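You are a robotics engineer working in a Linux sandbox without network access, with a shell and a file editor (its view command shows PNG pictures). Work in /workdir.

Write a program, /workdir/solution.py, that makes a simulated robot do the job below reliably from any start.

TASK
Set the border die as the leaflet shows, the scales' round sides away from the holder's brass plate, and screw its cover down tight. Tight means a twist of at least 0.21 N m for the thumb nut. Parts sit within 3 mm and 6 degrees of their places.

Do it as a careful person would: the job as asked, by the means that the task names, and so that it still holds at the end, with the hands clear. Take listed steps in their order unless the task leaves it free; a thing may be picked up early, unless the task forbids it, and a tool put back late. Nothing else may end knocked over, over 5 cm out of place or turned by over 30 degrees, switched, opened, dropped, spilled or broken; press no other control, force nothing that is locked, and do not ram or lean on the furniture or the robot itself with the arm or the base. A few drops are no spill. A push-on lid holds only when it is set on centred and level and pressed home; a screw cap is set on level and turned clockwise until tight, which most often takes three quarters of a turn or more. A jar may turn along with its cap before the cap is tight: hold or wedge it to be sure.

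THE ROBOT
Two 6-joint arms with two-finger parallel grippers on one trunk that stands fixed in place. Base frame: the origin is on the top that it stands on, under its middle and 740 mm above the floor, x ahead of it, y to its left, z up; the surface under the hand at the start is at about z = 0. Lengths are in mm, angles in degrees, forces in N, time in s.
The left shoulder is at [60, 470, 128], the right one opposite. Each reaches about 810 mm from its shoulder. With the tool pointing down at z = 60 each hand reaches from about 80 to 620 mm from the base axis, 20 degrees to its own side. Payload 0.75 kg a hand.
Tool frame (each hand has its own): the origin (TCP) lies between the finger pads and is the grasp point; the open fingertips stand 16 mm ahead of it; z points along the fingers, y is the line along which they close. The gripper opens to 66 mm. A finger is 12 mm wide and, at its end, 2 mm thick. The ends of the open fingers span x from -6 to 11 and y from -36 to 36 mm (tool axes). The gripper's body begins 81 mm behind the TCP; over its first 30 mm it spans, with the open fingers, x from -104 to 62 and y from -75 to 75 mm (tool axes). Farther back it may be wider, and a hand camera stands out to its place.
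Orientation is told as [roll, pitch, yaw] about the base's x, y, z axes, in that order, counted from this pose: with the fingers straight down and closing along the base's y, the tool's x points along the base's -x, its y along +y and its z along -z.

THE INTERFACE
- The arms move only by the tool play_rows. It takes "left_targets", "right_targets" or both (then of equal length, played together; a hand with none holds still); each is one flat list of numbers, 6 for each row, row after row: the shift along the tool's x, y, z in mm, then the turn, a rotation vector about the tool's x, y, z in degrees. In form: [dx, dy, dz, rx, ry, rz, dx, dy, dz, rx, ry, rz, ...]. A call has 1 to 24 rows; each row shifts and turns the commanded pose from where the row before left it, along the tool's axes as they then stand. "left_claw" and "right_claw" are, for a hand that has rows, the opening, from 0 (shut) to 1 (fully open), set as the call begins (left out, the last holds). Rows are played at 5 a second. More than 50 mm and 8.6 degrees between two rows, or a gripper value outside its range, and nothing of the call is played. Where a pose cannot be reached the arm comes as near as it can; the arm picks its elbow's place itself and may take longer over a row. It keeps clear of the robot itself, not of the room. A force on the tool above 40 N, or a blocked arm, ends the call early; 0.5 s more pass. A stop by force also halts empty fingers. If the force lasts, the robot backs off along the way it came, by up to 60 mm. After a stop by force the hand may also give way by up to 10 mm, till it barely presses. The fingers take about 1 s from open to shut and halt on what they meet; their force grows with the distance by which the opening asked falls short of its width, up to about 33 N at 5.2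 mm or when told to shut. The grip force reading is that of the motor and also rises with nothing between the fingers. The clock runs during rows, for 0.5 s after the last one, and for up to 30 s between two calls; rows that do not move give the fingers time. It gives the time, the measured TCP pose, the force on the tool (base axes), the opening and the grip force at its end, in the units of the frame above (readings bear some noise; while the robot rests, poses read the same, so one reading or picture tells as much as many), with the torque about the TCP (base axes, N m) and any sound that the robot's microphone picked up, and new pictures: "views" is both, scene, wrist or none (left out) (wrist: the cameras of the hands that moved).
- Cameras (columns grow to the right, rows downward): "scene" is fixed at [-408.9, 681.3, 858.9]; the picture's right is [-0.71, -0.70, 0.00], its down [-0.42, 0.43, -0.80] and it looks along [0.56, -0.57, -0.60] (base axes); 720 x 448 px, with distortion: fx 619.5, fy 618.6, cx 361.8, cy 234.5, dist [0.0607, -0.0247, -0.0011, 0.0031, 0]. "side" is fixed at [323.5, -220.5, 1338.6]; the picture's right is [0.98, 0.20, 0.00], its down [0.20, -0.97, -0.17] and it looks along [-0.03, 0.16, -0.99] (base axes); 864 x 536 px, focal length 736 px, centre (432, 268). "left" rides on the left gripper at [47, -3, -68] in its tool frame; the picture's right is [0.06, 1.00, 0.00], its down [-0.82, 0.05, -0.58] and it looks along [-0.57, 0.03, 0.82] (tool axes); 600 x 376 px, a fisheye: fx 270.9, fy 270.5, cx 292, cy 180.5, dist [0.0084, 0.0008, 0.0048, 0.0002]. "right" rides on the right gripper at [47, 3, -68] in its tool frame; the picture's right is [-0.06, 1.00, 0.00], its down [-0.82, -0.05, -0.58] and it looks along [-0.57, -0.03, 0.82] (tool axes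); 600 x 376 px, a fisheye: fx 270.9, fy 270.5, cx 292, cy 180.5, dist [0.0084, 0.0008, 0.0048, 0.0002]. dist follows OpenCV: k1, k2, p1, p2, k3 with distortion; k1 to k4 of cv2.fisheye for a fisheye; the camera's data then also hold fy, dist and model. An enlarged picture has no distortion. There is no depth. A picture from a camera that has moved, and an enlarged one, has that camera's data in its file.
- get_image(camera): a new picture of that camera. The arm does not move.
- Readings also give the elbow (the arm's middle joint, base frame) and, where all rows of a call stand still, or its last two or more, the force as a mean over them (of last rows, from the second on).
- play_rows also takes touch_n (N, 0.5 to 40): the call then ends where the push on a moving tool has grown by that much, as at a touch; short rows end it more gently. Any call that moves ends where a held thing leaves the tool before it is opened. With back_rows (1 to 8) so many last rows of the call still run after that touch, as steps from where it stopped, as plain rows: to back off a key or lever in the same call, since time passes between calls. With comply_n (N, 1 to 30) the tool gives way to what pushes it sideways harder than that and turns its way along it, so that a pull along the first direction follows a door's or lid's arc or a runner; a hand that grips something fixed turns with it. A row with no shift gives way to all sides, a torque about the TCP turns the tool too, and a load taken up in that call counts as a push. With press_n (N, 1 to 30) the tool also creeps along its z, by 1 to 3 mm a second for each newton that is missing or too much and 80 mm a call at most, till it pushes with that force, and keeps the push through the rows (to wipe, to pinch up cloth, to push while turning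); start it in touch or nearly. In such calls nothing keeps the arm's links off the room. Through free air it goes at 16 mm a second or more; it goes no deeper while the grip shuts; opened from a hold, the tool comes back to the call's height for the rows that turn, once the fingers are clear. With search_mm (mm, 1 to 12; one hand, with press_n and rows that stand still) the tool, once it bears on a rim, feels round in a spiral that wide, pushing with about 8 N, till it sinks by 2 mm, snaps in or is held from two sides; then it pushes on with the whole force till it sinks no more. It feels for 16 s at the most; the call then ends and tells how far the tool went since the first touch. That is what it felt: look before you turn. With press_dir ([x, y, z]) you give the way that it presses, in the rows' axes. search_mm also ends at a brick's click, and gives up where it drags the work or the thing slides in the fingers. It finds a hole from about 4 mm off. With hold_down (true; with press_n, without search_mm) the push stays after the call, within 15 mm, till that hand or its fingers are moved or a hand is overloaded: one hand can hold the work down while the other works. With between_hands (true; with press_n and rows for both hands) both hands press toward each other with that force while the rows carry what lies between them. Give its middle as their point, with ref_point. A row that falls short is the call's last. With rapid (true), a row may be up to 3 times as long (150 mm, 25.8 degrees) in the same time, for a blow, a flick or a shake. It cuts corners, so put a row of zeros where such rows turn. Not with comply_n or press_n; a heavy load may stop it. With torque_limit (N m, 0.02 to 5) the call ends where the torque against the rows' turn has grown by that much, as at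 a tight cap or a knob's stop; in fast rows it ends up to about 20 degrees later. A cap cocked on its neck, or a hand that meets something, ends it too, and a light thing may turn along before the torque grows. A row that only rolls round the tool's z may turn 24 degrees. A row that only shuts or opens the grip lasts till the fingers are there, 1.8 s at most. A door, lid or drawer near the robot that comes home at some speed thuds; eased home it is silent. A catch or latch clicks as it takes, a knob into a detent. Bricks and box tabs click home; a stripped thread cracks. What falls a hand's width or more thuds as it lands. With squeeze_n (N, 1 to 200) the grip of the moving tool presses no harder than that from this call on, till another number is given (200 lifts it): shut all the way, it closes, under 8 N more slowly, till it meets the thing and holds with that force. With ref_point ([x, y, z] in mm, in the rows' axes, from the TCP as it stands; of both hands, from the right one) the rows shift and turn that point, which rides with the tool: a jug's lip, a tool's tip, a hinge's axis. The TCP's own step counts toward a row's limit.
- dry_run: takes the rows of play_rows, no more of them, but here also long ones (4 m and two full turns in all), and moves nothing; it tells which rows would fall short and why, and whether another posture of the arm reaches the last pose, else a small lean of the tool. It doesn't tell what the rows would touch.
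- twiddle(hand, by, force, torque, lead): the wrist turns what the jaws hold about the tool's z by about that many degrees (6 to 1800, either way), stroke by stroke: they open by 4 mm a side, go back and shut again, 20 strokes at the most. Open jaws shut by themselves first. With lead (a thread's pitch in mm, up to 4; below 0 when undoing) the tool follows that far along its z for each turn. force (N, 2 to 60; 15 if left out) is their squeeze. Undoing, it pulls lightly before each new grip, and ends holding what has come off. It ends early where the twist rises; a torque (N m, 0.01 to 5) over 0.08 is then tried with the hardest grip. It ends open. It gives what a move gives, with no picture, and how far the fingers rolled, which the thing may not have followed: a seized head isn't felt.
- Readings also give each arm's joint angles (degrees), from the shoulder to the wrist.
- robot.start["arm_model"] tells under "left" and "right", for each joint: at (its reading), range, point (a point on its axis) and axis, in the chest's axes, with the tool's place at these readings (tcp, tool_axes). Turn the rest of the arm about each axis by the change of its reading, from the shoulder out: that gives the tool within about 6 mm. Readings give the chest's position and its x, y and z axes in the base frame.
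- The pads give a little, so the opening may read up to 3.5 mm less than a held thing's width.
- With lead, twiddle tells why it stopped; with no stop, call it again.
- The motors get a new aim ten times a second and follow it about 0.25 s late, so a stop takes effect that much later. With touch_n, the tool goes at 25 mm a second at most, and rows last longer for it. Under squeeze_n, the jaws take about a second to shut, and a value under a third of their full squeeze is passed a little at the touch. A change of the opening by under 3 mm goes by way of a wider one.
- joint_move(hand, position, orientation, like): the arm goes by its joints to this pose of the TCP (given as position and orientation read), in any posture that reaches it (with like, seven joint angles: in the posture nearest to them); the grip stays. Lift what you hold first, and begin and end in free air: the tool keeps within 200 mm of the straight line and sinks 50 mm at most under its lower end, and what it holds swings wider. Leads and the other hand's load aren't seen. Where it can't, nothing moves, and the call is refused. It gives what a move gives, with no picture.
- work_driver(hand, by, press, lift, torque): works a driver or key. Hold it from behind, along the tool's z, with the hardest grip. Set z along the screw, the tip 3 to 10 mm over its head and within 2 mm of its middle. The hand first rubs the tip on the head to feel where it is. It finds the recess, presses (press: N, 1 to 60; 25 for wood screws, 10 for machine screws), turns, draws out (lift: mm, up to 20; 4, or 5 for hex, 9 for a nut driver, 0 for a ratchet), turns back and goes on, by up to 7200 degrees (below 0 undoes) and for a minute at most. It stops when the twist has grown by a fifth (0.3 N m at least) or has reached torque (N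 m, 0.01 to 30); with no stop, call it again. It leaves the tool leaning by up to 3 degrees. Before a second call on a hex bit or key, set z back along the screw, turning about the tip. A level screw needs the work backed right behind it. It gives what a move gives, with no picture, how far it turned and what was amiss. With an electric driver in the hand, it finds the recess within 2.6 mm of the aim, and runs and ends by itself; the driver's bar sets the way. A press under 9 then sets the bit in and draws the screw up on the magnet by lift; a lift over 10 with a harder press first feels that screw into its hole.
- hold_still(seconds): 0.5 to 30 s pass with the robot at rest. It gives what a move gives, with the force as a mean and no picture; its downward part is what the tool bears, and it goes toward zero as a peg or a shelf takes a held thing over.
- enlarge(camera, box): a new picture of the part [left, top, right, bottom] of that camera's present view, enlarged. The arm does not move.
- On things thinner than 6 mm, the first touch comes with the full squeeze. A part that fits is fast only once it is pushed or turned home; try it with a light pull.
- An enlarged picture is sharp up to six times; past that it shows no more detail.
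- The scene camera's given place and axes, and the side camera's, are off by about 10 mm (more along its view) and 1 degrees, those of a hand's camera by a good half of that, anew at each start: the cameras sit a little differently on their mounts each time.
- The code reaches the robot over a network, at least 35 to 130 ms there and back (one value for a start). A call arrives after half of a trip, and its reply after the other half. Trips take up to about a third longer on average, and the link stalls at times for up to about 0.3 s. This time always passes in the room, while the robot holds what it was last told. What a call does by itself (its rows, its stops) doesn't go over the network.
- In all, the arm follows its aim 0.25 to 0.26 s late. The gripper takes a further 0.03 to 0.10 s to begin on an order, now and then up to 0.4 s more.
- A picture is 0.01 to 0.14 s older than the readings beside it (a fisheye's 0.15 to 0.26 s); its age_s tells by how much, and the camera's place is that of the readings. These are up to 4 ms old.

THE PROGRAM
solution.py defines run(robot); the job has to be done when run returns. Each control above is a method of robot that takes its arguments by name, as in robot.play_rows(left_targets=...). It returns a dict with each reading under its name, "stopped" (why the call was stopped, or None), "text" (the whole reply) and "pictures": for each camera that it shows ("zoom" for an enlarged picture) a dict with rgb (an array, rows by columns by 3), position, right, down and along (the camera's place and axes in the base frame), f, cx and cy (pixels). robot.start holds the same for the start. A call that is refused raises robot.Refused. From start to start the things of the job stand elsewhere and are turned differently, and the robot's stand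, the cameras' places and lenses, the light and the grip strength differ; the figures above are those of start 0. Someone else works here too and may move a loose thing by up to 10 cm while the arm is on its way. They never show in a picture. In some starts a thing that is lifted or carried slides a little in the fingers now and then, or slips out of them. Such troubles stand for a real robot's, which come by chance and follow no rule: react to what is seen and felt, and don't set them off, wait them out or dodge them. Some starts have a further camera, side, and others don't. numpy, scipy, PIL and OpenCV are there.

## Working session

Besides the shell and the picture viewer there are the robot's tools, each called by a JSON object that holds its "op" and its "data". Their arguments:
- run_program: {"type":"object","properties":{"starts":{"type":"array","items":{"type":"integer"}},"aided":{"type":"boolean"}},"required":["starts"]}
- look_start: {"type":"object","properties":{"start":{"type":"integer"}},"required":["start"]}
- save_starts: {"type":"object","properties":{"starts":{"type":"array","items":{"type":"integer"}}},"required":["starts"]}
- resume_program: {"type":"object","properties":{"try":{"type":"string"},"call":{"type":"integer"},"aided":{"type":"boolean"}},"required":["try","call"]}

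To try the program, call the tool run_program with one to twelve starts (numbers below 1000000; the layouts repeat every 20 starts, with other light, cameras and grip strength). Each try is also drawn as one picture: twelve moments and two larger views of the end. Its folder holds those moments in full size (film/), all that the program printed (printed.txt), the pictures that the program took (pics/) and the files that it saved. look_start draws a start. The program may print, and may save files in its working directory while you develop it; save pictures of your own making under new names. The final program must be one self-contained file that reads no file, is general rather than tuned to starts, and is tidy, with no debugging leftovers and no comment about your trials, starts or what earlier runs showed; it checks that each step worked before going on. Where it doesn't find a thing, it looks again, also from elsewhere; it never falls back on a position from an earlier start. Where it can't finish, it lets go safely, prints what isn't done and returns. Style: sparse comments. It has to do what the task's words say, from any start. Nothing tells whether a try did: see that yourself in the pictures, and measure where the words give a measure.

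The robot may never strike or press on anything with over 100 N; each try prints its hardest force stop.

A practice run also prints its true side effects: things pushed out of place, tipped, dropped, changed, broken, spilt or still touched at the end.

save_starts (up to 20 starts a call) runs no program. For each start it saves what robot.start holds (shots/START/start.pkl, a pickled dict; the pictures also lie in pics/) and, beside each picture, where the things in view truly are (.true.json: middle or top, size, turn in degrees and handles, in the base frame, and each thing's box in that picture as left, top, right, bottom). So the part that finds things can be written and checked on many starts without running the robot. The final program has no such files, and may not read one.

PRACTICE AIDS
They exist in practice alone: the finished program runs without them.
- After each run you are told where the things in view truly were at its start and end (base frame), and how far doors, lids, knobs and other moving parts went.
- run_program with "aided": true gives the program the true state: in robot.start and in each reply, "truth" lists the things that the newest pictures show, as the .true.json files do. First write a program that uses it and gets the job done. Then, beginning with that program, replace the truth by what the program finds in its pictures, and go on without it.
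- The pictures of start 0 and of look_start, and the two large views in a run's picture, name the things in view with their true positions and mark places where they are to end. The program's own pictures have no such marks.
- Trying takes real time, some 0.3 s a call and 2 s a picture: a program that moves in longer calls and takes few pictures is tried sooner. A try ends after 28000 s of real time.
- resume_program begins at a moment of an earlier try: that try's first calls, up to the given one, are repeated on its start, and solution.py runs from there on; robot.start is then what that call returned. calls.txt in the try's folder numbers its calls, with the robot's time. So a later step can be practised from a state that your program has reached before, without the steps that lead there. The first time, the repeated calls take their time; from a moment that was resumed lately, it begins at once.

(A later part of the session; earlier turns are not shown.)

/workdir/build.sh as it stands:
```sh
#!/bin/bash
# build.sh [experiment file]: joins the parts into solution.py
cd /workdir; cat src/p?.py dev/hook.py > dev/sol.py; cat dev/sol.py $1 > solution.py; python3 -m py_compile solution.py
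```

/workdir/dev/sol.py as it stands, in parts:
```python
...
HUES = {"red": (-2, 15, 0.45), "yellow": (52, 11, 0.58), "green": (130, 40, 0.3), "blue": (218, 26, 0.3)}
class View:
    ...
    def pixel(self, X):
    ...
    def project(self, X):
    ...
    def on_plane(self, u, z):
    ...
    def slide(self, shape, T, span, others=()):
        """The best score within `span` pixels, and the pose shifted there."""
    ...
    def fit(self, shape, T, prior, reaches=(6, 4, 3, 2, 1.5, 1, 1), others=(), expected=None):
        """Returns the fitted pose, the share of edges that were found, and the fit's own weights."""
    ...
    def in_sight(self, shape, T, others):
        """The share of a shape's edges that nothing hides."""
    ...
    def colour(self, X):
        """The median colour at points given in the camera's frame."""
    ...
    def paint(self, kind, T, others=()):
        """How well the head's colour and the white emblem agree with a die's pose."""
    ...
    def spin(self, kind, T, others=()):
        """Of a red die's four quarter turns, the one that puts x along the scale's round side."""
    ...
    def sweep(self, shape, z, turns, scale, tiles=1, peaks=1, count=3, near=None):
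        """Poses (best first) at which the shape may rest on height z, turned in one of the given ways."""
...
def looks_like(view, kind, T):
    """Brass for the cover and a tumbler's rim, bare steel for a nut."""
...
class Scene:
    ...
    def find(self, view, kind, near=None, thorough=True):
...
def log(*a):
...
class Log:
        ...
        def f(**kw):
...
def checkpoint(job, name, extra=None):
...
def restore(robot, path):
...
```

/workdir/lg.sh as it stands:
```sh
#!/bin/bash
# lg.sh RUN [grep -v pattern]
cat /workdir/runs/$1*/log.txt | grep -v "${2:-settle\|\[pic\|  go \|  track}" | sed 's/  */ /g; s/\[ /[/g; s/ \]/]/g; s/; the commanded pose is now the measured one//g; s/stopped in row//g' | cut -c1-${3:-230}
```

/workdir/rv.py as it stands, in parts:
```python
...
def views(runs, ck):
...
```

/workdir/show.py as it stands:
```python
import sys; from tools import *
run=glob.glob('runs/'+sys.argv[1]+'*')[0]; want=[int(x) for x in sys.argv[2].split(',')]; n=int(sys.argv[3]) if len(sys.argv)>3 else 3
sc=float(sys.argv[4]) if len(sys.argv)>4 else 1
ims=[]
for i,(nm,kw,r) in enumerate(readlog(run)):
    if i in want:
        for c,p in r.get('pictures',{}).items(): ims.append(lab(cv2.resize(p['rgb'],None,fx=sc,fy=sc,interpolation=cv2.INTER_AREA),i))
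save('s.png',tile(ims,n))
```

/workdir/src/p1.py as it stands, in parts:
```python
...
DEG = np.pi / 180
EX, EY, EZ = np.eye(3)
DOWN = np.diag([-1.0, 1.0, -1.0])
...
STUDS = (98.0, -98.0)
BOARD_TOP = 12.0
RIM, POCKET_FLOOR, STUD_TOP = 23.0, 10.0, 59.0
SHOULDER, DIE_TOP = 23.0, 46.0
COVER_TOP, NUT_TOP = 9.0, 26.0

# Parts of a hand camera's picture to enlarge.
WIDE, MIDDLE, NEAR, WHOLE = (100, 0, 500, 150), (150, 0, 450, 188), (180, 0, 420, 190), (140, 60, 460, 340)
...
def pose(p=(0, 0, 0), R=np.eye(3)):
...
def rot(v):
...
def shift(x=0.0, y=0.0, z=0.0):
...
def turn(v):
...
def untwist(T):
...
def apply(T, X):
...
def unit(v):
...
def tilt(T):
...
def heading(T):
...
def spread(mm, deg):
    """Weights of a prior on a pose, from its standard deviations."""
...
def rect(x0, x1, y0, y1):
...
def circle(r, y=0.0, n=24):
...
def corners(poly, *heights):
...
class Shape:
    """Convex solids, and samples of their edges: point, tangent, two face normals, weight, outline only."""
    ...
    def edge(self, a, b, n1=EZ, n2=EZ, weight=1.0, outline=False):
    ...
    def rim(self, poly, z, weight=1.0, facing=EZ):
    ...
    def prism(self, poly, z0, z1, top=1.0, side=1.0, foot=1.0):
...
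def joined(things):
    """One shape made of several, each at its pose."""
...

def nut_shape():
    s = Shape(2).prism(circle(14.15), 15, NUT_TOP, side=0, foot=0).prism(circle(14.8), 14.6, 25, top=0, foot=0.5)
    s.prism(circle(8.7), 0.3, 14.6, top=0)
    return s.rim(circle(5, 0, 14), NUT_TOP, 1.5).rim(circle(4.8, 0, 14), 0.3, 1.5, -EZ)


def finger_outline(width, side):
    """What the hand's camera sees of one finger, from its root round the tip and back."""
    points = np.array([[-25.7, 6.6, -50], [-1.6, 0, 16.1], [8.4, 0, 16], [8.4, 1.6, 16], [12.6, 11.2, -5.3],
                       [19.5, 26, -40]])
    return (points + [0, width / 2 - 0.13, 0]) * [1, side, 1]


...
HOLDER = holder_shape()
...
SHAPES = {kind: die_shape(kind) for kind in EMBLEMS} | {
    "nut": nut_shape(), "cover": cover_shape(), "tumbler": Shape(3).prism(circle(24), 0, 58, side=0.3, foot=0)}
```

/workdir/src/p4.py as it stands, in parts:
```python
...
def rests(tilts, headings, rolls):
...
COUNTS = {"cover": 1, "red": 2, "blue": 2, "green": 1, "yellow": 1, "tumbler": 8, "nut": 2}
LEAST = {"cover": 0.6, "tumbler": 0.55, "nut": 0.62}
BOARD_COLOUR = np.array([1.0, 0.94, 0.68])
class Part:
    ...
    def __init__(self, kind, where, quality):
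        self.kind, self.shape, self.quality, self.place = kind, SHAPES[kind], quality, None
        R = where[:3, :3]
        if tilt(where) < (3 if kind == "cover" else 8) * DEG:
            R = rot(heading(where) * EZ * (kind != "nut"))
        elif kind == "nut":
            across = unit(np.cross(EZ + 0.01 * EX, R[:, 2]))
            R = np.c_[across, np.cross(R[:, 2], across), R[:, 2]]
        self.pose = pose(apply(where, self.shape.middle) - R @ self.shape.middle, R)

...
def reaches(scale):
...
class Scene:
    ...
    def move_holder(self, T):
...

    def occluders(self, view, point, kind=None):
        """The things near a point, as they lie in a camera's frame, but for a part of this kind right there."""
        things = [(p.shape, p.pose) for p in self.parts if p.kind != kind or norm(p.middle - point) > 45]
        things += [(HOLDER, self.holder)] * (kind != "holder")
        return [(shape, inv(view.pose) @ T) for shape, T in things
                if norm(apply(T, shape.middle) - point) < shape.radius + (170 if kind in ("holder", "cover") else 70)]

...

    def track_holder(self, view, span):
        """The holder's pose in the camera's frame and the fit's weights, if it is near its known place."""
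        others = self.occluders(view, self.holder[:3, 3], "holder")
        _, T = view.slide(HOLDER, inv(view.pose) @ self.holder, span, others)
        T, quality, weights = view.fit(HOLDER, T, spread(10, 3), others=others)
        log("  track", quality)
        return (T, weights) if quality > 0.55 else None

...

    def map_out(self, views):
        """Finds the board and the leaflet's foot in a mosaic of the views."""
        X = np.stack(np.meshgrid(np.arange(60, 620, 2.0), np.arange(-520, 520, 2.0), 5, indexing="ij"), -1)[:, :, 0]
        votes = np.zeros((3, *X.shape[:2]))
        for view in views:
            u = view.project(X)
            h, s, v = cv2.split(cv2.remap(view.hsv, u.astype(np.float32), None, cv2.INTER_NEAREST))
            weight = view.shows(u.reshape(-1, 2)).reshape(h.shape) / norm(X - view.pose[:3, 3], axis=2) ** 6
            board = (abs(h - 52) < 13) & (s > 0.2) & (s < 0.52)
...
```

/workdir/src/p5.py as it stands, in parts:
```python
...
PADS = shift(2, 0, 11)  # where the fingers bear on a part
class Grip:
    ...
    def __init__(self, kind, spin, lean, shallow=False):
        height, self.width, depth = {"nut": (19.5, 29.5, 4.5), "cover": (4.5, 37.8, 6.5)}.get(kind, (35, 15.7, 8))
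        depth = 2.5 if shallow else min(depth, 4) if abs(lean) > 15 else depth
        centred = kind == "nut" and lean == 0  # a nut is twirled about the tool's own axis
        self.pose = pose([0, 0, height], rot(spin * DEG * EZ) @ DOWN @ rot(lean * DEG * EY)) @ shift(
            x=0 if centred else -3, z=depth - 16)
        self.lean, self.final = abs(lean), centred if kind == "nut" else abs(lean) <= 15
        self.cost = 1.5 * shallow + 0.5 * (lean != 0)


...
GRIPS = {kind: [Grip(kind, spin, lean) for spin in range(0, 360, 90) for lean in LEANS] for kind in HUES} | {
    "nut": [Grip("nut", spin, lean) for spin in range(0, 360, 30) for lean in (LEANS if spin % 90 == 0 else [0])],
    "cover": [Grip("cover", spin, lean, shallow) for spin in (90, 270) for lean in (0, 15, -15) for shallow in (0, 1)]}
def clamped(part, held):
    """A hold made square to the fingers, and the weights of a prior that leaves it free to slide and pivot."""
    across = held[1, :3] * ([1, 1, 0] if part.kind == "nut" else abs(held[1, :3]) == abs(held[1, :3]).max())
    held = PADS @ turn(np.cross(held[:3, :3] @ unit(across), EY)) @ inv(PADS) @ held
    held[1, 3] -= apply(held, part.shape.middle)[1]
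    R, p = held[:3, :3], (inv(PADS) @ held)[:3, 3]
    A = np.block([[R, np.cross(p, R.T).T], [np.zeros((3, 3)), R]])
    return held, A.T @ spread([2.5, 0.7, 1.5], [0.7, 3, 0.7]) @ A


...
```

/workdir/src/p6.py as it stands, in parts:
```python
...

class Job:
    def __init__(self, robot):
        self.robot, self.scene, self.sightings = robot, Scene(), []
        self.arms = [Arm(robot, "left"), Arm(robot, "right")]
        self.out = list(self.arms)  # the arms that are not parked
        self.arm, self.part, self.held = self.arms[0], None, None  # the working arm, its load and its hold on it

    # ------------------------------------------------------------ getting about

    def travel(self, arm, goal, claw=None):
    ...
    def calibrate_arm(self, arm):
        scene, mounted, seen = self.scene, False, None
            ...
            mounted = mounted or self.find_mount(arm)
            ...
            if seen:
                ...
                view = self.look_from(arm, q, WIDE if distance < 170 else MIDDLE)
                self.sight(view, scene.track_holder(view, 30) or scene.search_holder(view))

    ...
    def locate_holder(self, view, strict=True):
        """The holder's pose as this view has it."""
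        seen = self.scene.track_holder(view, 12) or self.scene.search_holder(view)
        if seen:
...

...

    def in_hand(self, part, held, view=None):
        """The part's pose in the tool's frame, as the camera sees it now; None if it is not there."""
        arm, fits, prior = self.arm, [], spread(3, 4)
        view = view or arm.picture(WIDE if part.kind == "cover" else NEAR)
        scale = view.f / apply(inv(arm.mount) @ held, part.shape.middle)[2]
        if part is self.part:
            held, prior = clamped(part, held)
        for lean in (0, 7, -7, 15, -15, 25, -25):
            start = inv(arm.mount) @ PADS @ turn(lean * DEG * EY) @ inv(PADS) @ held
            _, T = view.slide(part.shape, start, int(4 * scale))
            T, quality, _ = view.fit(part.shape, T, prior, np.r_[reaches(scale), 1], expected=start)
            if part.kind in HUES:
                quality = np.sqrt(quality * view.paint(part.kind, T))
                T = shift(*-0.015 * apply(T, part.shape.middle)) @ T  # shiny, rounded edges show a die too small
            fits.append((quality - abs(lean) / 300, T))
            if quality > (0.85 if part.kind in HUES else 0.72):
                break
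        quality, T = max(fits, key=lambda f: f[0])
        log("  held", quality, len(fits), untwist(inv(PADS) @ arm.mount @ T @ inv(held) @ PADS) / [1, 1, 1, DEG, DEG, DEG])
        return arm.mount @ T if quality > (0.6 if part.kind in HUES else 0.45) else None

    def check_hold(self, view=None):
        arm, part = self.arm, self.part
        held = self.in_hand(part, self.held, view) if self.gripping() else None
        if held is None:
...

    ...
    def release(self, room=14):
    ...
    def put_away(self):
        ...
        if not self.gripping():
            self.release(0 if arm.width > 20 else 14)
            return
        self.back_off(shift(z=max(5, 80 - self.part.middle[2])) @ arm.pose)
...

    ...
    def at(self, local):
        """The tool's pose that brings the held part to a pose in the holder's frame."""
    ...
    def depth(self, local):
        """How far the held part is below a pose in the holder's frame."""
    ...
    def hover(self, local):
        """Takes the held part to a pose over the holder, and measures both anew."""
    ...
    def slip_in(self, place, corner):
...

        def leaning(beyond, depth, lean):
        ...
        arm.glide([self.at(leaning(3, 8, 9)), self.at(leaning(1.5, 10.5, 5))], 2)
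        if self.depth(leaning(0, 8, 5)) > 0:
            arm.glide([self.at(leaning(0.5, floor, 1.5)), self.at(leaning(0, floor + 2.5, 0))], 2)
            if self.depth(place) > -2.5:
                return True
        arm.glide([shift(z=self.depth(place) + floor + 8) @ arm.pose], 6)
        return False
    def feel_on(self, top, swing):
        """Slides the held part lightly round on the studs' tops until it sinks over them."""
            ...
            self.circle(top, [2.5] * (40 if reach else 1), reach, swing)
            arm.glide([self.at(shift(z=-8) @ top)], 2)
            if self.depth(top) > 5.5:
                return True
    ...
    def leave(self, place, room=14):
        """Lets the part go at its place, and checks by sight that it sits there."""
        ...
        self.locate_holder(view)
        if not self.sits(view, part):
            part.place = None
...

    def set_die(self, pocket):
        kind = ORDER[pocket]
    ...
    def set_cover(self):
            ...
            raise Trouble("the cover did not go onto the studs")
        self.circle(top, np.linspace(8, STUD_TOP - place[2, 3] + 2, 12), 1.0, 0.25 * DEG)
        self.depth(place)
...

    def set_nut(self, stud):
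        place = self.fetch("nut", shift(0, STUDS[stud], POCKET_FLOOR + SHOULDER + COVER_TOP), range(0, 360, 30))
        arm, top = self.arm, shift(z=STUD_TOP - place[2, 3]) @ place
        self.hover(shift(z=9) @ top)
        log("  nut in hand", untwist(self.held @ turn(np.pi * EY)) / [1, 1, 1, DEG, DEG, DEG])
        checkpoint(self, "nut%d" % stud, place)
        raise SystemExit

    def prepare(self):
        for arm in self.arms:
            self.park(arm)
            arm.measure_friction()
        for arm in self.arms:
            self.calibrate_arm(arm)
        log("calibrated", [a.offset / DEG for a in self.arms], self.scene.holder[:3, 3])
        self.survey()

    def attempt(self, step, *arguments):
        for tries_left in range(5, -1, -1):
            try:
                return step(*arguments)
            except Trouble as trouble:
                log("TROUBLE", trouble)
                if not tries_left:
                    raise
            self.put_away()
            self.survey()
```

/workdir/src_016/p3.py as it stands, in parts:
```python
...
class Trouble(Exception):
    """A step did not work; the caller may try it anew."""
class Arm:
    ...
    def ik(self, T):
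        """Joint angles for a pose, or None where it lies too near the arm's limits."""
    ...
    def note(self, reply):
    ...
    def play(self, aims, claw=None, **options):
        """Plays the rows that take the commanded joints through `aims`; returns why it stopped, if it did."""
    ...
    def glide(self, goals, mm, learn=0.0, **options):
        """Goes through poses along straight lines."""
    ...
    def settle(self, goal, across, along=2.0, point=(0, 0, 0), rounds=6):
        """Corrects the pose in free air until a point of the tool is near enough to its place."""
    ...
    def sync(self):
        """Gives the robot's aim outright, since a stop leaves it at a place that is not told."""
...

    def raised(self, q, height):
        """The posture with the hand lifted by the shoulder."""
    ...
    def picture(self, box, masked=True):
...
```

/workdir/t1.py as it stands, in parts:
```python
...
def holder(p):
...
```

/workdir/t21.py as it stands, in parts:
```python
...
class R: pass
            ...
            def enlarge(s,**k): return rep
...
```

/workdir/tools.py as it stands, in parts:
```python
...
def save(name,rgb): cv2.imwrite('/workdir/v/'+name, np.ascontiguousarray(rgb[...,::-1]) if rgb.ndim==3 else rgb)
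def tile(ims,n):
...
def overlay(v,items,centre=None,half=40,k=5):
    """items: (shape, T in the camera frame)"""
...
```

View /workdir/v/s.png

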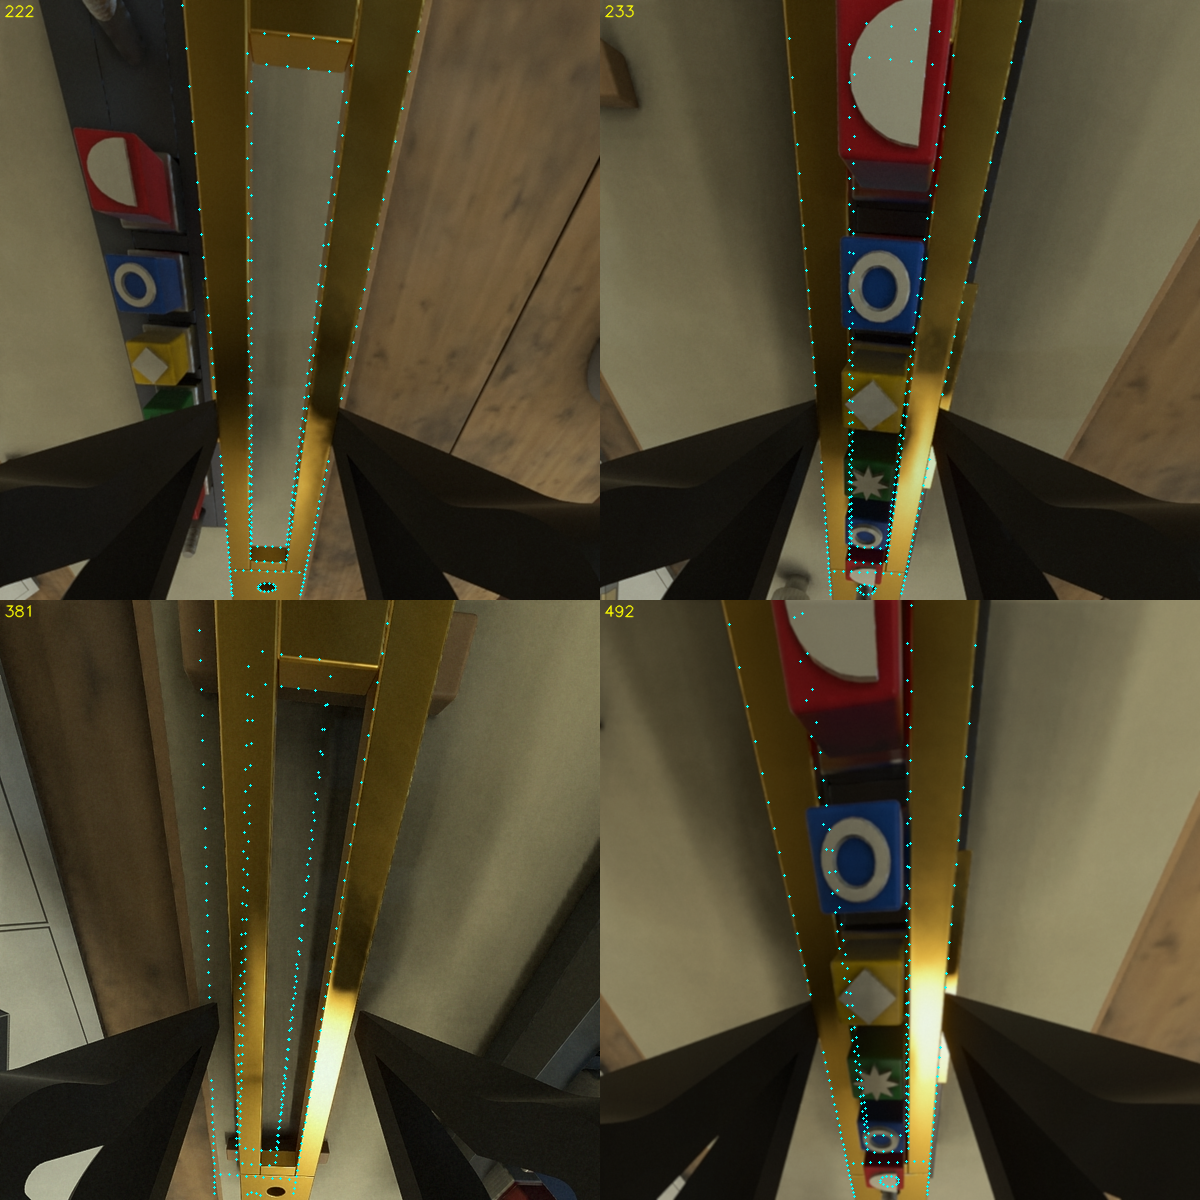

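```bash
cd /workdir && python3 - <<'E'
s=open('src/p4.py').read()
s=s.replace('''    def occluders(self, view, point, kind=None):
        """The things near a point, as they lie in a camera's frame, but for a part of this kind right there."""
        things = [(p.shape, p.pose) for p in self.parts if p.kind != kind or norm(p.middle - point) > 45]
        things += [(HOLDER, self.holder)] * (kind != "holder")
''','''    def assembly(self):
        return joined([(HOLDER, np.eye(4))] + [(p.shape, p.place) for p in self.parts if p.place is not None])

    def occluders(self, view, point, kind):
        """The things near a point, as they lie in a camera's frame, but for a part of this kind right there."""
        if kind == "holder":
            things = [(p.shape, p.pose) for p in self.parts if p.place is None]
        else:
            things = [(p.shape, p.pose) for p in self.parts if p.kind != kind or norm(p.middle - point) > 45]
            things.append((HOLDER, self.holder))
''')
old=s[s.index('    def track_holder('):s.index('    def map_out(')]
s=s.replace(old,'''    def track_holder(self, view, span, prior):
        """The holder's pose in the camera's frame and the fit's weights, if it is near its known place."""
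        shape, others = self.assembly(), self.occluders(view, self.holder[:3, 3], "holder")
        expected = inv(view.pose) @ self.holder
        T, quality, weights = view.fit(shape, view.slide(shape, expected, span, others)[1], prior, others=others,
                                       expected=expected)
        log("  track", quality)
        return (T, weights) if quality > 0.55 else None

    def search_holder(self, view):
        fits, shape = [], self.assembly()
        for guess in view.sweep(shape, BOARD_TOP, rests([0], range(0, 180, 3), [0]), 0.6):
            for flip in (0, np.pi):
                T, quality, weights = view.fit(shape, guess @ turn(flip * EZ), spread(20, 5), (8, 6, 6, 4, 3, 2, 1.5, 1, 1))
                plate, plain = (view.colour(apply(T, corners(rect(x - 1, x + 1, -25, 25), RIM))) for x in (-22, 22))
                turned = self.holder is not None and (view.pose @ T)[:3, 0] @ self.holder[:3, 0] < 0.7
                if not turned and (self.holder is not None or plate[0] / plate[2] > 1.15 * plain[0] / plain[2]):
                    fits.append((quality, T, weights))
        quality, T, weights = max(fits, key=lambda f: f[0], default=(0, None, None))
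        log("  search holder", quality)
        return (T, weights) if quality > 0.55 else None

    def sits(self, view, part):
        """Whether a part is seen at its place, and not above it or turned otherwise."""
        expected, others = inv(view.pose) @ part.pose, self.occluders(view, part.middle, part.kind)
        fits = []
        for height in (0, 3.5, 7, 13):
            start = expected @ shift(z=height)
            T, quality, _ = view.fit(part.shape, view.slide(part.shape, start, 4, others)[1], spread([0.7, 0.7, 3], 1.5),
                                     others=others, expected=start)
            fits.append((quality - height / 150, T))
        quality, T = max(fits, key=lambda f: f[0])
        if part.kind in HUES:
            T = view.spin(part.kind, T, others)
            quality = np.sqrt(max(quality, 0) * view.paint(part.kind, T, others))
        error = untwist(inv(expected) @ T)
        log("SITS", part.kind, quality, error / [1, 1, 1, DEG, DEG, DEG], view.in_sight(part.shape, T, others))
        return quality > 0.5 and norm(error[:3]) < 2.8 and norm(error[3:]) < 5 * DEG

''')
s=s.replace('''        self.kind, self.shape, self.quality, self.place = kind, SHAPES[kind], quality, None
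''','''        self.kind, self.shape, self.quality, self.place = kind, SHAPES[kind], quality, None
''')
open('src/p4.py','w').write(s)

s=open('src/p5.py').read()
s=s.replace('"cover": (4.5, 37.8, 6.5)','"cover": (4.5, 37.8, 8.5)').replace('spread([2.5, 0.7, 1.5], [0.7, 3, 0.7])','spread([4, 0.8, 4], [0.8, 4, 0.8])')
open('src/p5.py','w').write(s)

s=open('src/p3.py').read()
s=s.replace('''    def raised(self''','''    def roll(self, angle, pace, **options):
        """Turns the last joint alone to an angle, by at most `pace` a row."""
        goal = np.r_[self.aim[:5], angle]
        return self.play(list(np.linspace(self.aim, goal, int(abs(angle - self.aim[5]) / pace) + 2)[1:]), **options)

    def raised(self''')
open('src/p3.py','w').write(s)

s=open('src/p1.py').read()
s=s.replace('''COVER_TOP, NUT_TOP = 9.0, 26.0
''','''COVER_TOP, NUT_TOP = 8.6, 26.0
NUT_SEAT = POCKET_FLOOR + SHOULDER + COVER_TOP
THREAD, PITCH = 7.0, 1.25  # a nut drops over its stud and then screws down this far
''')
open('src/p1.py','w').write(s)

s=open('src/p6.py').read()
s=s.replace('scene.track_holder(view, 30) or','scene.track_holder(view, 30, spread(10, 3)) or')
s=s.replace('seen = self.scene.track_holder(view, 12) or','seen = self.scene.track_holder(view, 12, spread([10, 10, 1], [0.5, 0.5, 3])) or')
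old=s[s.index('    def in_hand('):s.index('    def check_hold(')]
s=s.replace(old,'''    def in_hand(self, part, held, view=None):
        """The part's pose in the tool's frame, as the camera sees it now; None if it is not there."""
        arm, long, fits = self.arm, part.kind == "cover", []
        view = view or arm.picture(WIDE if long else NEAR)
        scale = view.f / apply(inv(arm.mount) @ held, part.shape.middle)[2]
        best = held
        for nudges in COVER_NUDGES if long else NUDGES:
            best, prior = clamped(part, best) if part is self.part else (best, spread(3, 3))
            for x, z, lean in nudges:
                start = inv(arm.mount) @ PADS @ shift(x, 0, z) @ turn(lean * DEG * EY) @ inv(PADS) @ best
                T = start if long else view.slide(part.shape, start, int(4 * scale))[1]
                T, quality, _ = view.fit(part.shape, T, prior, np.r_[reaches(scale), 1], expected=start)
                if part.kind in HUES:
                    quality = np.sqrt(quality * view.paint(part.kind, T))
                    T = shift(*-0.015 * apply(T, part.shape.middle)) @ T  # shiny, rounded edges show a die too small
                change = untwist(inv(PADS) @ arm.mount @ T @ inv(held) @ PADS)
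                fits.append((quality - abs(change[0]) / 100 - abs(change[4]) / (300 * DEG), arm.mount @ T))
            quality, best = max(fits, key=lambda f: f[0])
            if quality > 0.8 and not long:
                break
        log("  held", quality, len(fits), untwist(inv(PADS) @ best @ inv(held) @ PADS) / [1, 1, 1, DEG, DEG, DEG], apply(best, part.shape.middle))
        return best if quality > (0.58 if part.kind in HUES else 0.45) else None

''')
s=s.replace('''class Job:
''','''def grid(*axes):
    return np.stack(np.meshgrid(*axes), -1).reshape(-1, len(axes))


# Starts for the fit of a part in the fingers, round after round: along x, along z, degrees about y.
NUDGES = grid([0], [0, 5], [0]), grid([0], [0, 5], [-25, -15, -7, 7, 15, 25]), grid([0], [0], [-8, 0, 8])
COVER_NUDGES = grid([-6, -3, 0, 3, 6], [-1, 2.5, 6], [-5, 0, 5]), grid([-3, 0, 3], [-1.5, 0, 1.5], [-1.5, 0, 1.5])
STROKE = 165 * DEG  # the wrist turns a nut from this angle to its opposite
TWISTS = (0.34, 0.28, 0.23)  # N m; the lower ones are for a grip that slips sooner


class Job:
''')
s=s.replace('''            self.release(0 if arm.width > 20 else 14)
''','''            self.release(12 * (arm.reply[arm.name + "_gripper_force"] > 3))
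''')
s=s.replace('''        if self.depth(leaning(0, 8, 5)) > 0:
            arm.glide([self.at(leaning(0.5, floor, 1.5)), self.at(leaning(0, floor + 2.5, 0))], 2)''','''        if self.depth(leaning(0, 5, 5)) > 0:
            arm.glide([self.at(leaning(0.5, floor, 1.5)), self.at(leaning(0, floor + 3.5, 0))], 2)''')
old=s[s.index('        if not self.sits(view, part):'):s.index('    def set_die(')]
s=s.replace(old,'''        if not scene.sits(view, part):
            part.place = None
            raise Trouble(f"the {part.kind} part does not sit in its place")

''')
s=s.replace('''        self.depth(place)
        self.in_hand(self.part, self.held)
''','''        self.depth(place)
''')
old=s[s.index('    def set_nut('):s.index('    def prepare(')]
s=s.replace(old,'''    def set_nut(self, stud):
        place = self.fetch("nut", shift(0, STUDS[stud], NUT_SEAT + THREAD), range(0, 360, 30))
        arm, nut, top = self.arm, self.part, shift(z=STUD_TOP - place[2, 3]) @ place
        checkpoint(self, "nut%d" % stud, place)
        for _ in range(3):
            self.hover(shift(z=9) @ top)
            if self.feel_on(top, 0):
                break
        else:
            raise Trouble("a nut did not go onto its stud")
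        arm.glide([self.at(shift(z=-2) @ place)], 2)
        self.depth(place)
        self.leave(place, 11)
        self.nuts[stud] = nut, arm, place

    def around(self, nut):
        """The tool's pose for turning a nut that is on its stud."""
        return pose(nut.pose[:3, 3] + (NUT_TOP + 6) * EZ, rot(heading(self.arm.pose @ pose(R=DOWN)) * EZ) @ DOWN)

    def reach_for(self, stud):
        """Brings the open fingers down around a nut."""
        nut, arm, place = self.nuts[stud]
        for _ in range(4):
            inward = unit((self.scene.holder[:3, 3] - nut.pose[:3, 3]) * [1, 1, 0])
            above = pose(nut.pose[:3, 3] + (NUT_TOP + 50) * EZ, np.c_[inward, np.cross(inward, EZ), -EZ])
            if norm(arm.pose[:3, 3] - above[:3, 3]) > 12:
                self.travel(arm, arm.ik(above), claw=41)
            before = nut.middle
            self.locate_holder(arm.picture(WIDE))
            if norm(nut.middle - before) < 8:
                break
        arm.glide([shift(z=15) @ self.around(nut)], 10, 0.5, claw=41)
        arm.settle(shift(z=15) @ self.around(nut), 2.0, 2.5)
        arm.glide([self.around(nut)], 5, 0.5)
        return nut, arm

    def run_down(self, stud):
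        """Screws a nut down to just above the cover, which would tip if it were pressed at one end alone."""
        nut, arm = self.reach_for(stud)
        for _ in range(10):
            left = (nut.place[2, 3] - NUT_SEAT - 0.3) / PITCH * 2 * np.pi
            if left < 20 * DEG:
                break
            arm.roll(STROKE, 23 * DEG)
            arm.settle(self.around(nut), 1.3, 1.2, rounds=3)
            arm.play([arm.aim] * 2, claw=0, squeeze_n=14)
            if abs(arm.width - GRIPS["nut"][0].width) > 3:
                raise Trouble("a nut is not between the fingers")
            stopped = arm.roll(STROKE - min(left, 2 * STROKE), 16 * DEG, torque_limit=0.14)
            nut.place = shift(z=-PITCH * (STROKE - 5 * DEG - arm.read[5]) / (2 * np.pi)) @ nut.place
            nut.pose = self.scene.holder @ nut.place
            log("  stroke", nut.place[2, 3], arm.pose[:3, 3] - self.around(nut)[:3, 3], arm.reply[arm.name + "_torque"])
            arm.play([arm.aim] * 2, claw=41, squeeze_n=200)
            if stopped:
                arm.sync()
        self.withdraw()

    def withdraw(self):
        self.arm.glide([shift(z=40) @ self.arm.pose], 10)

    def tighten(self, stud):
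        nut, arm = self.reach_for(stud)
        for twist_ in (TWISTS[0], *TWISTS):
            arm.roll(60 * DEG, 23 * DEG)
            arm.settle(self.around(nut), 1.0, 1.2, rounds=3)
            reply = arm.note(self.robot.twiddle(hand=arm.name, by=270, force=33, torque=twist_, lead=PITCH))
            log("  twiddle", twist_, reply["fingers rolled"], reply["strokes"], reply["stopped"], arm.pose[:3, 3] - self.around(nut)[:3, 3])
            arm.aim = arm.read - arm.sag
            arm.sync()
            if "rose to the torque" in (reply["stopped"] or ""):
                break
        else:
            raise Trouble("a nut could not be made tight")
        nut.place = shift(0, STUDS[stud], NUT_SEAT)
        self.withdraw()

''')
s=s.replace('''        self.arm, self.part, self.held = self.arms[0], None, None  # the working arm, its load and its hold on it
''','''        self.arm, self.part, self.held = self.arms[0], None, None  # the working arm, its load and its hold on it
        self.nuts = {}
''')
open('src/p6.py','w').write(s)
E
cat > dev/x8.py <<'E'
def tn(r):
    return [(t['name'][:4],t['centre'][2],t['yaw'],t['tilt'],t['foot_top_z']) if t['name']!='die holder' else (t['centre'],t['yaw']) for t in r.get('truth',[]) if t['name'] in('thumb nut','die holder','slotted cover') and abs(t['centre'][0]-294)<30]
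def run(robot):
    robot=Log(robot); robot.n=249
    job,place=restore(robot,'016_start24/ck_nut0_249.pkl'); job.nuts={}
    j5,_=restore(robot,'016_start24/ck_step5_211.pkl')
    job.scene.move_holder(j5.scene.holder)
    job.arm.note(robot.start)
    def see():
        r=robot.enlarge(camera=job.arm.name,box=list(WIDE)); log('   truth',tn(r))
    fetch=job.fetch; job.fetch=lambda *a: shift(z=THREAD-0.4)@place
    globals()['checkpoint']=lambda *a: None
    job.set_nut(0); job.fetch=fetch; see()
    for s,k in ((job.run_down,0),(job.set_nut,1),(job.run_down,1),(job.tighten,1),(job.tighten,0),(job.tighten,1),(job.tighten,0)):
        log('==',s.__name__,k,job.arm.reply['t']); s(k); see()
E
./build.sh dev/x8.py
```

```text
(no output)
```

{"op": "resume_program", "data": {"try": "016_start24", "call": 249, "aided": true}}

```text
start 24: the program crashed; ended at 707 s after 72 calls; force stops 0; side effects: none; picture: runs/020_start24/film.png
truly, at the start (base frame, mm): red scale die middle [211.0, -77.0, 35.0], turned 126.0 degrees; blue ring die middle [351.0, 136.0, 35.0], turned -7.0 degrees; green star die middle [436.0, -185.0, 35.0], turned 121.0 degrees; yellow diamond die middle [214.0, 217.0, 35.0], turned 103.0 degrees; blue ring die middle [328.0, -188.0, 35.0], turned 164.0 degrees; red scale die middle [241.0, 171.0, 35.0], turned 68.0 degrees; slotted cover middle [402.0, 30.0, 25.0], turned -90.0 degrees; thumb nut middle [355.0, 210.0, 25.0], turned -145.0 degrees; thumb nut middle [454.0, -258.0, 13.0], turned 102.0 degrees; die holder middle [294.0, 30.0, 42.0], turned -90.0 degrees; cream work board middle [320.0, 30.0, 10.0], turned -90.0 degrees; tumbler middle [306.0, -332.0, 29.0], turned -90.0 degrees; tumbler middle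 [225.0, -332.0, 29.0], turned -90.0 degrees; border die leaflet middle [575.0, 73.0, 133.0], turned -93.0 degrees; tumbler middle [306.0, -413.0, 29.0], turned -90.0 degrees; tumbler middle [225.0, -413.0, 29.0], turned -90.0 degrees
truly, at the end (base frame, mm): red scale die middle [295.0, -35.0, 45.0], turned -90.0 degrees; blue ring die middle [295.0, 69.0, 45.0], turned 0.0 degrees; green star die middle [295.0, 43.0, 45.0], turned 90.0 degrees; yellow diamond die middle [295.0, 17.0, 45.0], turned -180.0 degrees; blue ring die middle [295.0, -9.0, 45.0], turned -180.0 degrees; red scale die middle [295.0, 95.0, 45.0], turned -90.0 degrees; slotted cover middle [295.0, 31.0, 49.0], turned -90.0 degrees; thumb nut middle [295.0, 128.0, 67.0], turned 128.0 degrees; thumb nut middle [454.0, -258.0, 13.0], turned 102.0 degrees; tumbler middle [306.0, -332.0, 29.0], turned -90.0 degrees; tumbler middle [306.0, -413.0, 29.0], turned -90.0 degrees; tumbler middle [225.0, -332.0, 29.0], turned -90.0 degrees; tumbler middle [225.0, -413.0, 29.0], turned -90.0 degrees; tumbler middle [306.0, -494.0, 29.0], turned -90.0 degrees; unfinished tray middle [375.0, 525.0, 21.0], turned -150.0 degrees; cream work board middle [320.0, 30.0, 10.0], turned -90.0 degrees
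Traceback (most recent call last):
  File "solution.py", line 1690, in run
    log('==',s.__name__,k,job.arm.reply['t']); s(k); see()
                                               ~^^^
  File "solution.py", line 1538, in set_nut
    place = self.fetch("nut", shift(0, STUDS[stud], NUT_SEAT + THREAD), range(0, 360, 30))
  File "solution.py", line 1426, in fetch
    move = self.approach(part, goals)
  File "solution.py", line 1351, in approach
    self.look_at(move.arm, part)
    ~~~~~~~~~~~~^^^^^^^^^^^^^^^^
  File "solution.py", line 1301, in look_at
    raise Trouble(f"the {part.kind} part is not where it was")
<run_path>.Trouble: the nut part is not where it was
```

```bash
cd /workdir && ./lg.sh 020 '\[pic\|settle\|  go' 300; cat runs/020*/printed.txt | tail
```

```text
 held 0.8 17 [0.56 0.02 -0.72 0.89 -2.02 -0.03] [0.63 -0.01 16.02]
 track 0.83
 holder [-0.04 1.22 -0.24 0.15 0.15 -0.09]
 depth [0.76 0.23 -4.56 -0.42 0.04 -0.07] [-1.5, 2.6, -1.3]
 depth [-0.46 -0.26 -5.28 -0.44 0.26 0.01] [0.7, -0.7, -0.6]
 depth [-0.7 -0.66 -2.05 -0.62 0.15 -0.06] [-1.0, 0.6, 1.1]
 held 0.81 2 [0.11 0.01 -0.16 0.04 -0.49 -0.01] [0.69 -0.01 15.85]
 track 0.83
 holder [-0.27 -0.57 0.03 -0.17 0.16 0.02]
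 depth [-0.98 -0.71 -6.89 -0.27 0.27 0.18] [0.1, 0.1, 1.7]
 depth [0.14 -0.22 0.03 -0.3 0.14 0.16] [-1.7, 3.1, 1.4]
 track 0.85
 holder [0.34 -0.42 0.33 -0.23 0.08 0.09]
SITS nut 0.88 [0.19 0.11 -0.62 0.1 0.22 -0.] 0.99
 truth [('slot', 49.0, -90.0, 0, [44.0, 53.0]), ('thum', 73.0, -82.0, 0, [60.0, 86.0]), ([294.0, 30.0, 42.0], -90.0)]
== run_down 0 603.5
 track 0.85
 holder [-0. -0.01 0.02 -0.23 0.08 -0.01]
 stroke 47.48 [0.42 -0.18 1.22] [0.07, -0.07, 0.04]
 stroke 46.35 [0.14 0.33 0.45] [0.09, 0.0, 0.1]
 stroke 45.23 [0.89 -0.61 0.98] [-0.03, -0.06, 0.07]
 stroke 44.1 [1.08 -0.53 0.22] [-0.01, -0.1, 0.09]
 stroke 42.98 [0.21 0.19 0.94] [-0.01, 0.01, 0.1]
 stroke 41.92 [0.58 -0.13 0.7] [0.05, 0.02, 0.06]
 truth [('slot', 49.0, -90.0, 0, [44.0, 53.0]), ('thum', 67.0, 128.0, 0, [54.0, 80.0]), ([294.0, 30.0, 42.0], -90.0)]
== set_nut 1 694.4
plan nut right 1.3 0 True [294.9 -66.07 60.72] 0.0
  File "solution.py", line 1538, in set_nut
    place = self.fetch("nut", shift(0, STUDS[stud], NUT_SEAT + THREAD), range(0, 360, 30))
  File "solution.py", line 1426, in fetch
    move = self.approach(part, goals)
  File "solution.py", line 1351, in approach
    self.look_at(move.arm, part)
    ~~~~~~~~~~~~^^^^^^^^^^^^^^^^
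  File "solution.py", line 1301, in look_at
    raise Trouble(f"the {part.kind} part is not where it was")
<run_path>.Trouble: the nut part is not where it was
```

```bash
cd /workdir && python3 calls.py 020 66 72 && python3 show.py 020 72 1 1 && python3 - <<'E'
from rv import *
job,_=restore(None,'016_start24/ck_nut0_249.pkl')
for p in job.scene.parts: print(p.kind,p.middle,p.place is not None,round(p.quality,2))
E
```

```text
66 play_rows 1.2 {'squeeze_n': 200, 'left_claw': 0.6212121212121212} [293.0, 129.5, 86.9] [2.0, -1.6, 161.7] [-0.4, 0.0, -0.8] 40.9 
67 play_rows 3.2 {} [293.4, 127.9, 125.3] [2.1, -1.7, 161.5] [1.8, -1.9, -0.8] 40.9 
68 enlarge 0.0 {'box': [100, 0, 500, 150]} None None None None 
69 play_rows 5.7 {'left_claw': 1.0} [307.6, 381.5, 258.8] [-2.8, -0.9, -29.0] [5.1, -2.5, 2.5] 66.1 
70 play_rows 2.6 {'left_claw': 1.0} [285.0, 414.1, 273.3] [-2.8, 0.3, 0.8] [0.7, -0.3, -0.7] 66.1 
71 play_rows 4.0 {'right_claw': 0.8106060606060606} [453.1, -258.5, 79.7] [-1.2, 0.7, -29.2] [-6.0, -3.2, -1.1] 53.9 
72 enlarge 0.0 {'box': [150, 0, 450, 188]} None None None None 
cover [296.21  36.37  38.84] True 0.88
red [295.72 101.37  34.49] True 0.98
red [296.7  -28.63  34.49] True 0.92
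blue [295.91  75.37  34.49] True 0.98
blue [296.5   -2.63  34.49] True 0.97
green [296.11  49.37  33.84] True 0.94
yellow [296.31  23.37  34.49] True 0.94
tumbler [ 224.76 -413.88   26.6 ] False 0.74
tumbler [ 302.74 -326.44   30.94] False 0.7
tumbler [ 228.34 -326.45   30.47] False 0.63
tumbler [ 303.27 -413.85   30.01] False 0.6
nut [293.94 132.51  83.61] False 0.78
nut [ 455.06 -256.04   11.69] False 0.72
```

View /workdir/v/s.png

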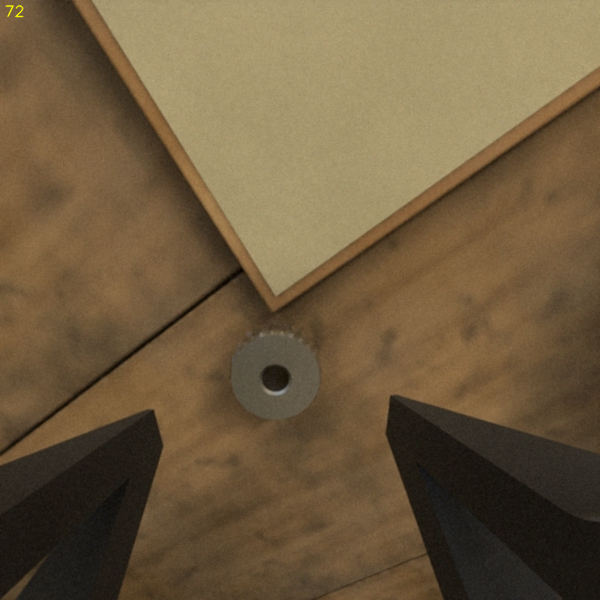

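```bash
cd /workdir && cat > t35.py <<'E'
from rv import *
job,V=views([('016_start24',249),'020_start24'],'016_start24/ck_nut0_249.pkl'); v=V[321]; sc=job.scene
near=np.array([455.06,-256.04,11.69]); S=SHAPES['nut']
print([(round(p.quality,2),p.middle,tilt(p.pose)) for p in sc.find(v,'nut',near)])
for g in v.sweep(S,6,[np.eye(3)],1.0,4,2,8,near): print(apply(v.pose@g,S.middle))
ims=[]
for z in (0,12):
    R=np.eye(3); middle=v.on_plane(v.project(np.array([454,-257,13])),z+13); scale=v.f/apply(inv(v.pose),middle)[2]
    s,T=v.slide(S,inv(v.pose)@pose(middle-S.middle),int(3*scale)); T,q,_=v.fit(S,T,spread(3,[3,3,6]),reaches(scale))
    print(z,s,q,apply(v.pose@T,S.middle),looks_like(v,'nut',T),v.colour(apply(T,corners(circle(8,0,12),17,24))),v.in_sight(S,T,[]))
    ims.append(overlay(v,[(S,T)],v.pixel(apply(T,S.middle)),70,4))
save('s.png',tile(ims,2))
E
python3 t35.py
```

```text
[(np.float64(0.48), array([ 454.67, -255.54,   13.51]), np.float64(0.0)), (np.float64(0.38), array([ 408.86, -257.61,   16.61]), np.float64(1.5580505428034894)), (np.float64(0.34), array([ 454.97, -255.7 ,   11.68]), np.float64(3.1301911769990545)), (np.float64(0.3), array([ 422.23, -230.79,   27.39]), np.float64(1.288341433557499)), (np.float64(0.3), array([ 408.92, -259.  ,   26.78]), np.float64(1.2499323549957009)), (np.float64(0.27), array([ 468.78, -258.63,   15.76]), np.float64(1.1982753078435338)), (np.float64(0.27), array([ 466.27, -262.55,   15.42]), np.float64(1.177097712265993)), (np.float64(0.27), array([ 456.24, -265.13,   25.38]), np.float64(1.1944896214288259)), (np.float64(0.26), array([ 430.03, -234.83,   12.07]), np.float64(1.2579167414705918)), (np.float64(0.26), array([ 411.89, -302.32,   14.81]), np.float64(1.267188163353042)), (np.float64(0.23), array([ 456.36, -251.64,   23.72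]), np.float64(1.2102850571949915)), (np.float64(0.22), array([ 448.4 , -263.  ,   13.71]), np.float64(1.2164859757468085)), (np.float64(0.22), array([ 403.88, -233.55,   13.48]), np.float64(1.2350470639086866)), (np.float64(0.21), array([ 409.64, -261.14,   26.06]), np.float64(0.0))]
[ 451.9  -253.93   18.85]
[ 406.56 -264.48   18.85]
0 0.4590327739715576 0.4897320326841013 [ 454.76 -255.58   13.3 ] True [88.5 85.  69. ] 0.989010989010989
12 0.2546808421611786 0.4580126711463725 [ 451.89 -254.     19.04] True [88.5 85.  70. ] 0.989010989010989
```

View /workdir/v/s.png

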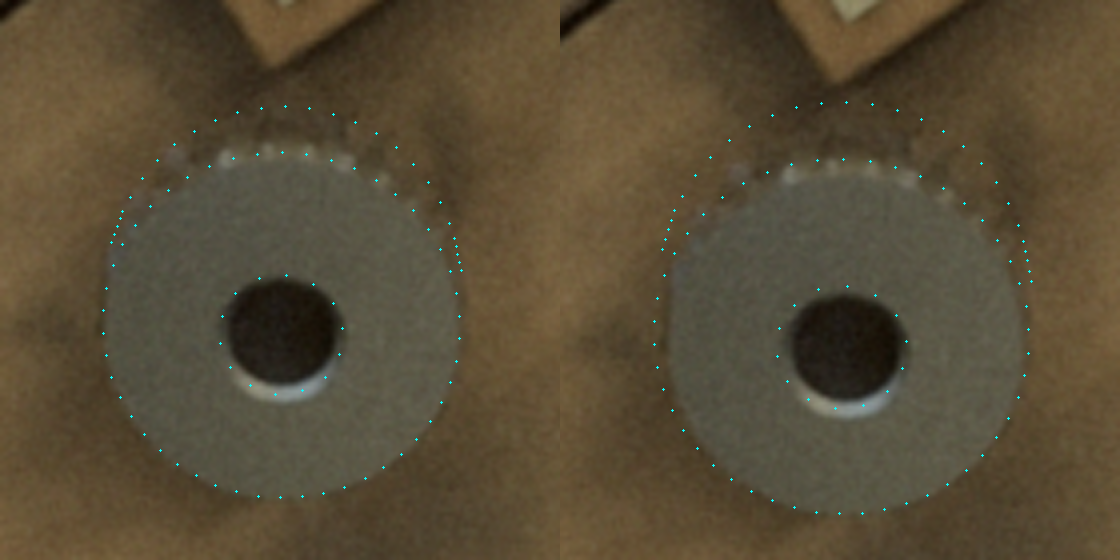

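```bash
cd /workdir && ls runs/*/survey.pkl && cat t23.py && python3 - <<'E'
s=open('src/p1.py').read()
old=s[s.index('def nut_shape():'):s.index('def finger_outline')]
s=s.replace(old,'''def nut_shape():
    s = Shape(2).prism(circle(14.8), 14.6, 25, top=0, side=0.7, foot=0.35).prism(circle(8.7), 0.3, 14.6, top=0)
    for a, b in zip(circle(14.15), np.roll(circle(14.15), -1, 0)):
        s.edge([*a, NUT_TOP], [*b, NUT_TOP], unit(np.r_[a + b, 0]))
    s.points = np.r_[s.points, corners(circle(14.15), NUT_TOP)]
    return s.rim(circle(4.25, 0, 14), 25.2, 2).rim(circle(4.5, 0, 14), 0.3, 2, -EZ)


''')
open('src/p1.py','w').write(s)
E
./build.sh; python3 t35.py | cut -c1-400; python3 t32.py | tail -12
```

```text
runs/006_start2/survey.pkl
runs/006_start5/survey.pkl
runs/011_start24/survey.pkl
runs/016_start24/survey.pkl
runs/016_start7/survey.pkl
import sys; from tools import *
exec(open('dev/sol.py').read())
def surv(run):
    out=[]
    with open(glob.glob('runs/'+run+'*/survey.pkl')[0],'rb') as f:
        while True:
            try: out.append(vload(pickle.load(f)))
            except EOFError: return out
if __name__=='__main__':
    ims=[]
    for run,P in (('006_start2',(186,-296,14)),('016_start7',(162,235,13)),('016_start7',(172,-105,13))):
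        for v in surv(run)[:8]:
            u=v.project(np.array(P,float))
            if v.shows(u[None],30)[0]: ims.append(overlay(v,[],u,35,4))
    L=readlog('runs/016_start7')
    for i in (497,499,501,502,503,504,505,508):
        if 'zoom' in L[i][2].get('pictures',{}): ims.append(lab(cv2.resize(L[i][2]['pictures']['zoom']['rgb'][280:500,190:410],(280,280),interpolation=cv2.INTER_CUBIC),i))
    save('s.png',tile(ims[:15],5))
[(np.float64(0.73), array([ 454.42, -255.41,   14.2 ]), np.float64(0.0)), (np.float64(0.4), array([ 454.55, -255.37,   12.51]), np.float64(3.1305597337889433)), (np.float64(0.34), array([ 419.34, -230.79,   25.18]), np.float64(1.2765995165263506)), (np.float64(0.31), array([ 461.82, -259.32,   26.3 ]), np.float64(1.1747702870108698)), (np.float64(0.31), array([ 464.05, -256.06,   26.51]), np.float
[ 451.9  -253.93   18.85]
[ 406.55 -264.48   18.85]
0 0.5275415182113647 0.7175227865234668 [ 454.56 -255.48   13.95] True [88.5 85.  69. ] 0.989010989010989
12 0.34039971232414246 0.6753047009847231 [ 451.99 -253.73   19.39] True [89.5 85.  70. ] 0.989247311827957
  held 0.83 2 [ 1.03 -0.08 -1.34  0.65 -0.72 -0.03] [ 1.22 -0.09 15.45]
    246 [ 1.22 -0.09 15.45] [ -0.95  -0.37 -57.29]
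  held 0.85 2 [ 0.48  0.03 -0.6   0.93 -1.93 -0.01] [ 0.55 -0.   16.15]
    248 [ 0.55 -0.   16.15] [  0.26  -0.08 -57.3 ]
  held 0.77 17 [ 0.9  -0.06 -1.19  0.79 -1.11 -0.03] [ 1.05 -0.08 15.59]
    249 [ 1.05 -0.08 15.59] [ -0.56  -0.22 -57.29]
  held 0.84 14 [ 1.58 -0.08 -1.91  0.36  0.29  0.04] [ 0.65 -0.08 14.46]
    511 [ 0.65 -0.08 14.46] [ -1.15  -0.12 -57.28]
  held 0.77 17 [ 0.34 -0.14 -0.45  0.4  -3.05  0.01] [-0.89 -0.14 15.74]
    513 [-0.89 -0.14 15.74] [  2.19  -0.07 -57.25]
  held 0.81 2 [ 1.07 -0.13 -1.38  0.42 -0.74 -0.  ] [ 0.05 -0.13 14.94]
    514 [ 0.05 -0.13 14.94] [ -0.12  -0.05 -57.3 ]
```

```bash
cd /workdir && python3 - <<'E'
s=open('src/p6.py').read()
s=s.replace('''            arm.glide([self.at(shift(z=-8) @ top)], 2)
            if self.depth(top) > 5.5:''','''            arm.glide([self.at(shift(z=-11) @ top)], 2)
            if self.depth(top) > 5.2:''')
s=s.replace('np.linspace(8, STUD_TOP - place[2, 3] + 2, 12)','np.linspace(11, STUD_TOP - place[2, 3] + 3, 12)')
open('src/p6.py','w').write(s)
s=open('src/p5.py').read()
s=s.replace('spread([4, 0.8, 4], [0.8, 4, 0.8])','spread([4, 0.8, 4], [0.8, 1 if part.kind == "nut" else 4, 0.8])')
open('src/p5.py','w').write(s)
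s=open('src/p4.py').read()
s=s.replace('"nut": 0.62}','"nut": 0.6}')
open('src/p4.py','w').write(s)
E
./build.sh dev/x8.py; python3 t32.py | tail -12 | grep -v held
```

```text
    246 [ 1.36 -0.09 15.31] [ -1.18  -0.37 -57.28]
    248 [ 1.16 -0.01 15.59] [ -1.16  -0.05 -57.28]
    249 [ 1.24 -0.09 15.4 ] [ -0.91  -0.21 -57.29]
    511 [ 0.47 -0.07 14.65] [ -0.85  -0.1  -57.29]
    513 [ 0.15 -0.16 14.93] [ -0.55  -0.01 -57.29]
    514 [ 0.36 -0.16 14.65] [ -0.68  -0.03 -57.29]
```

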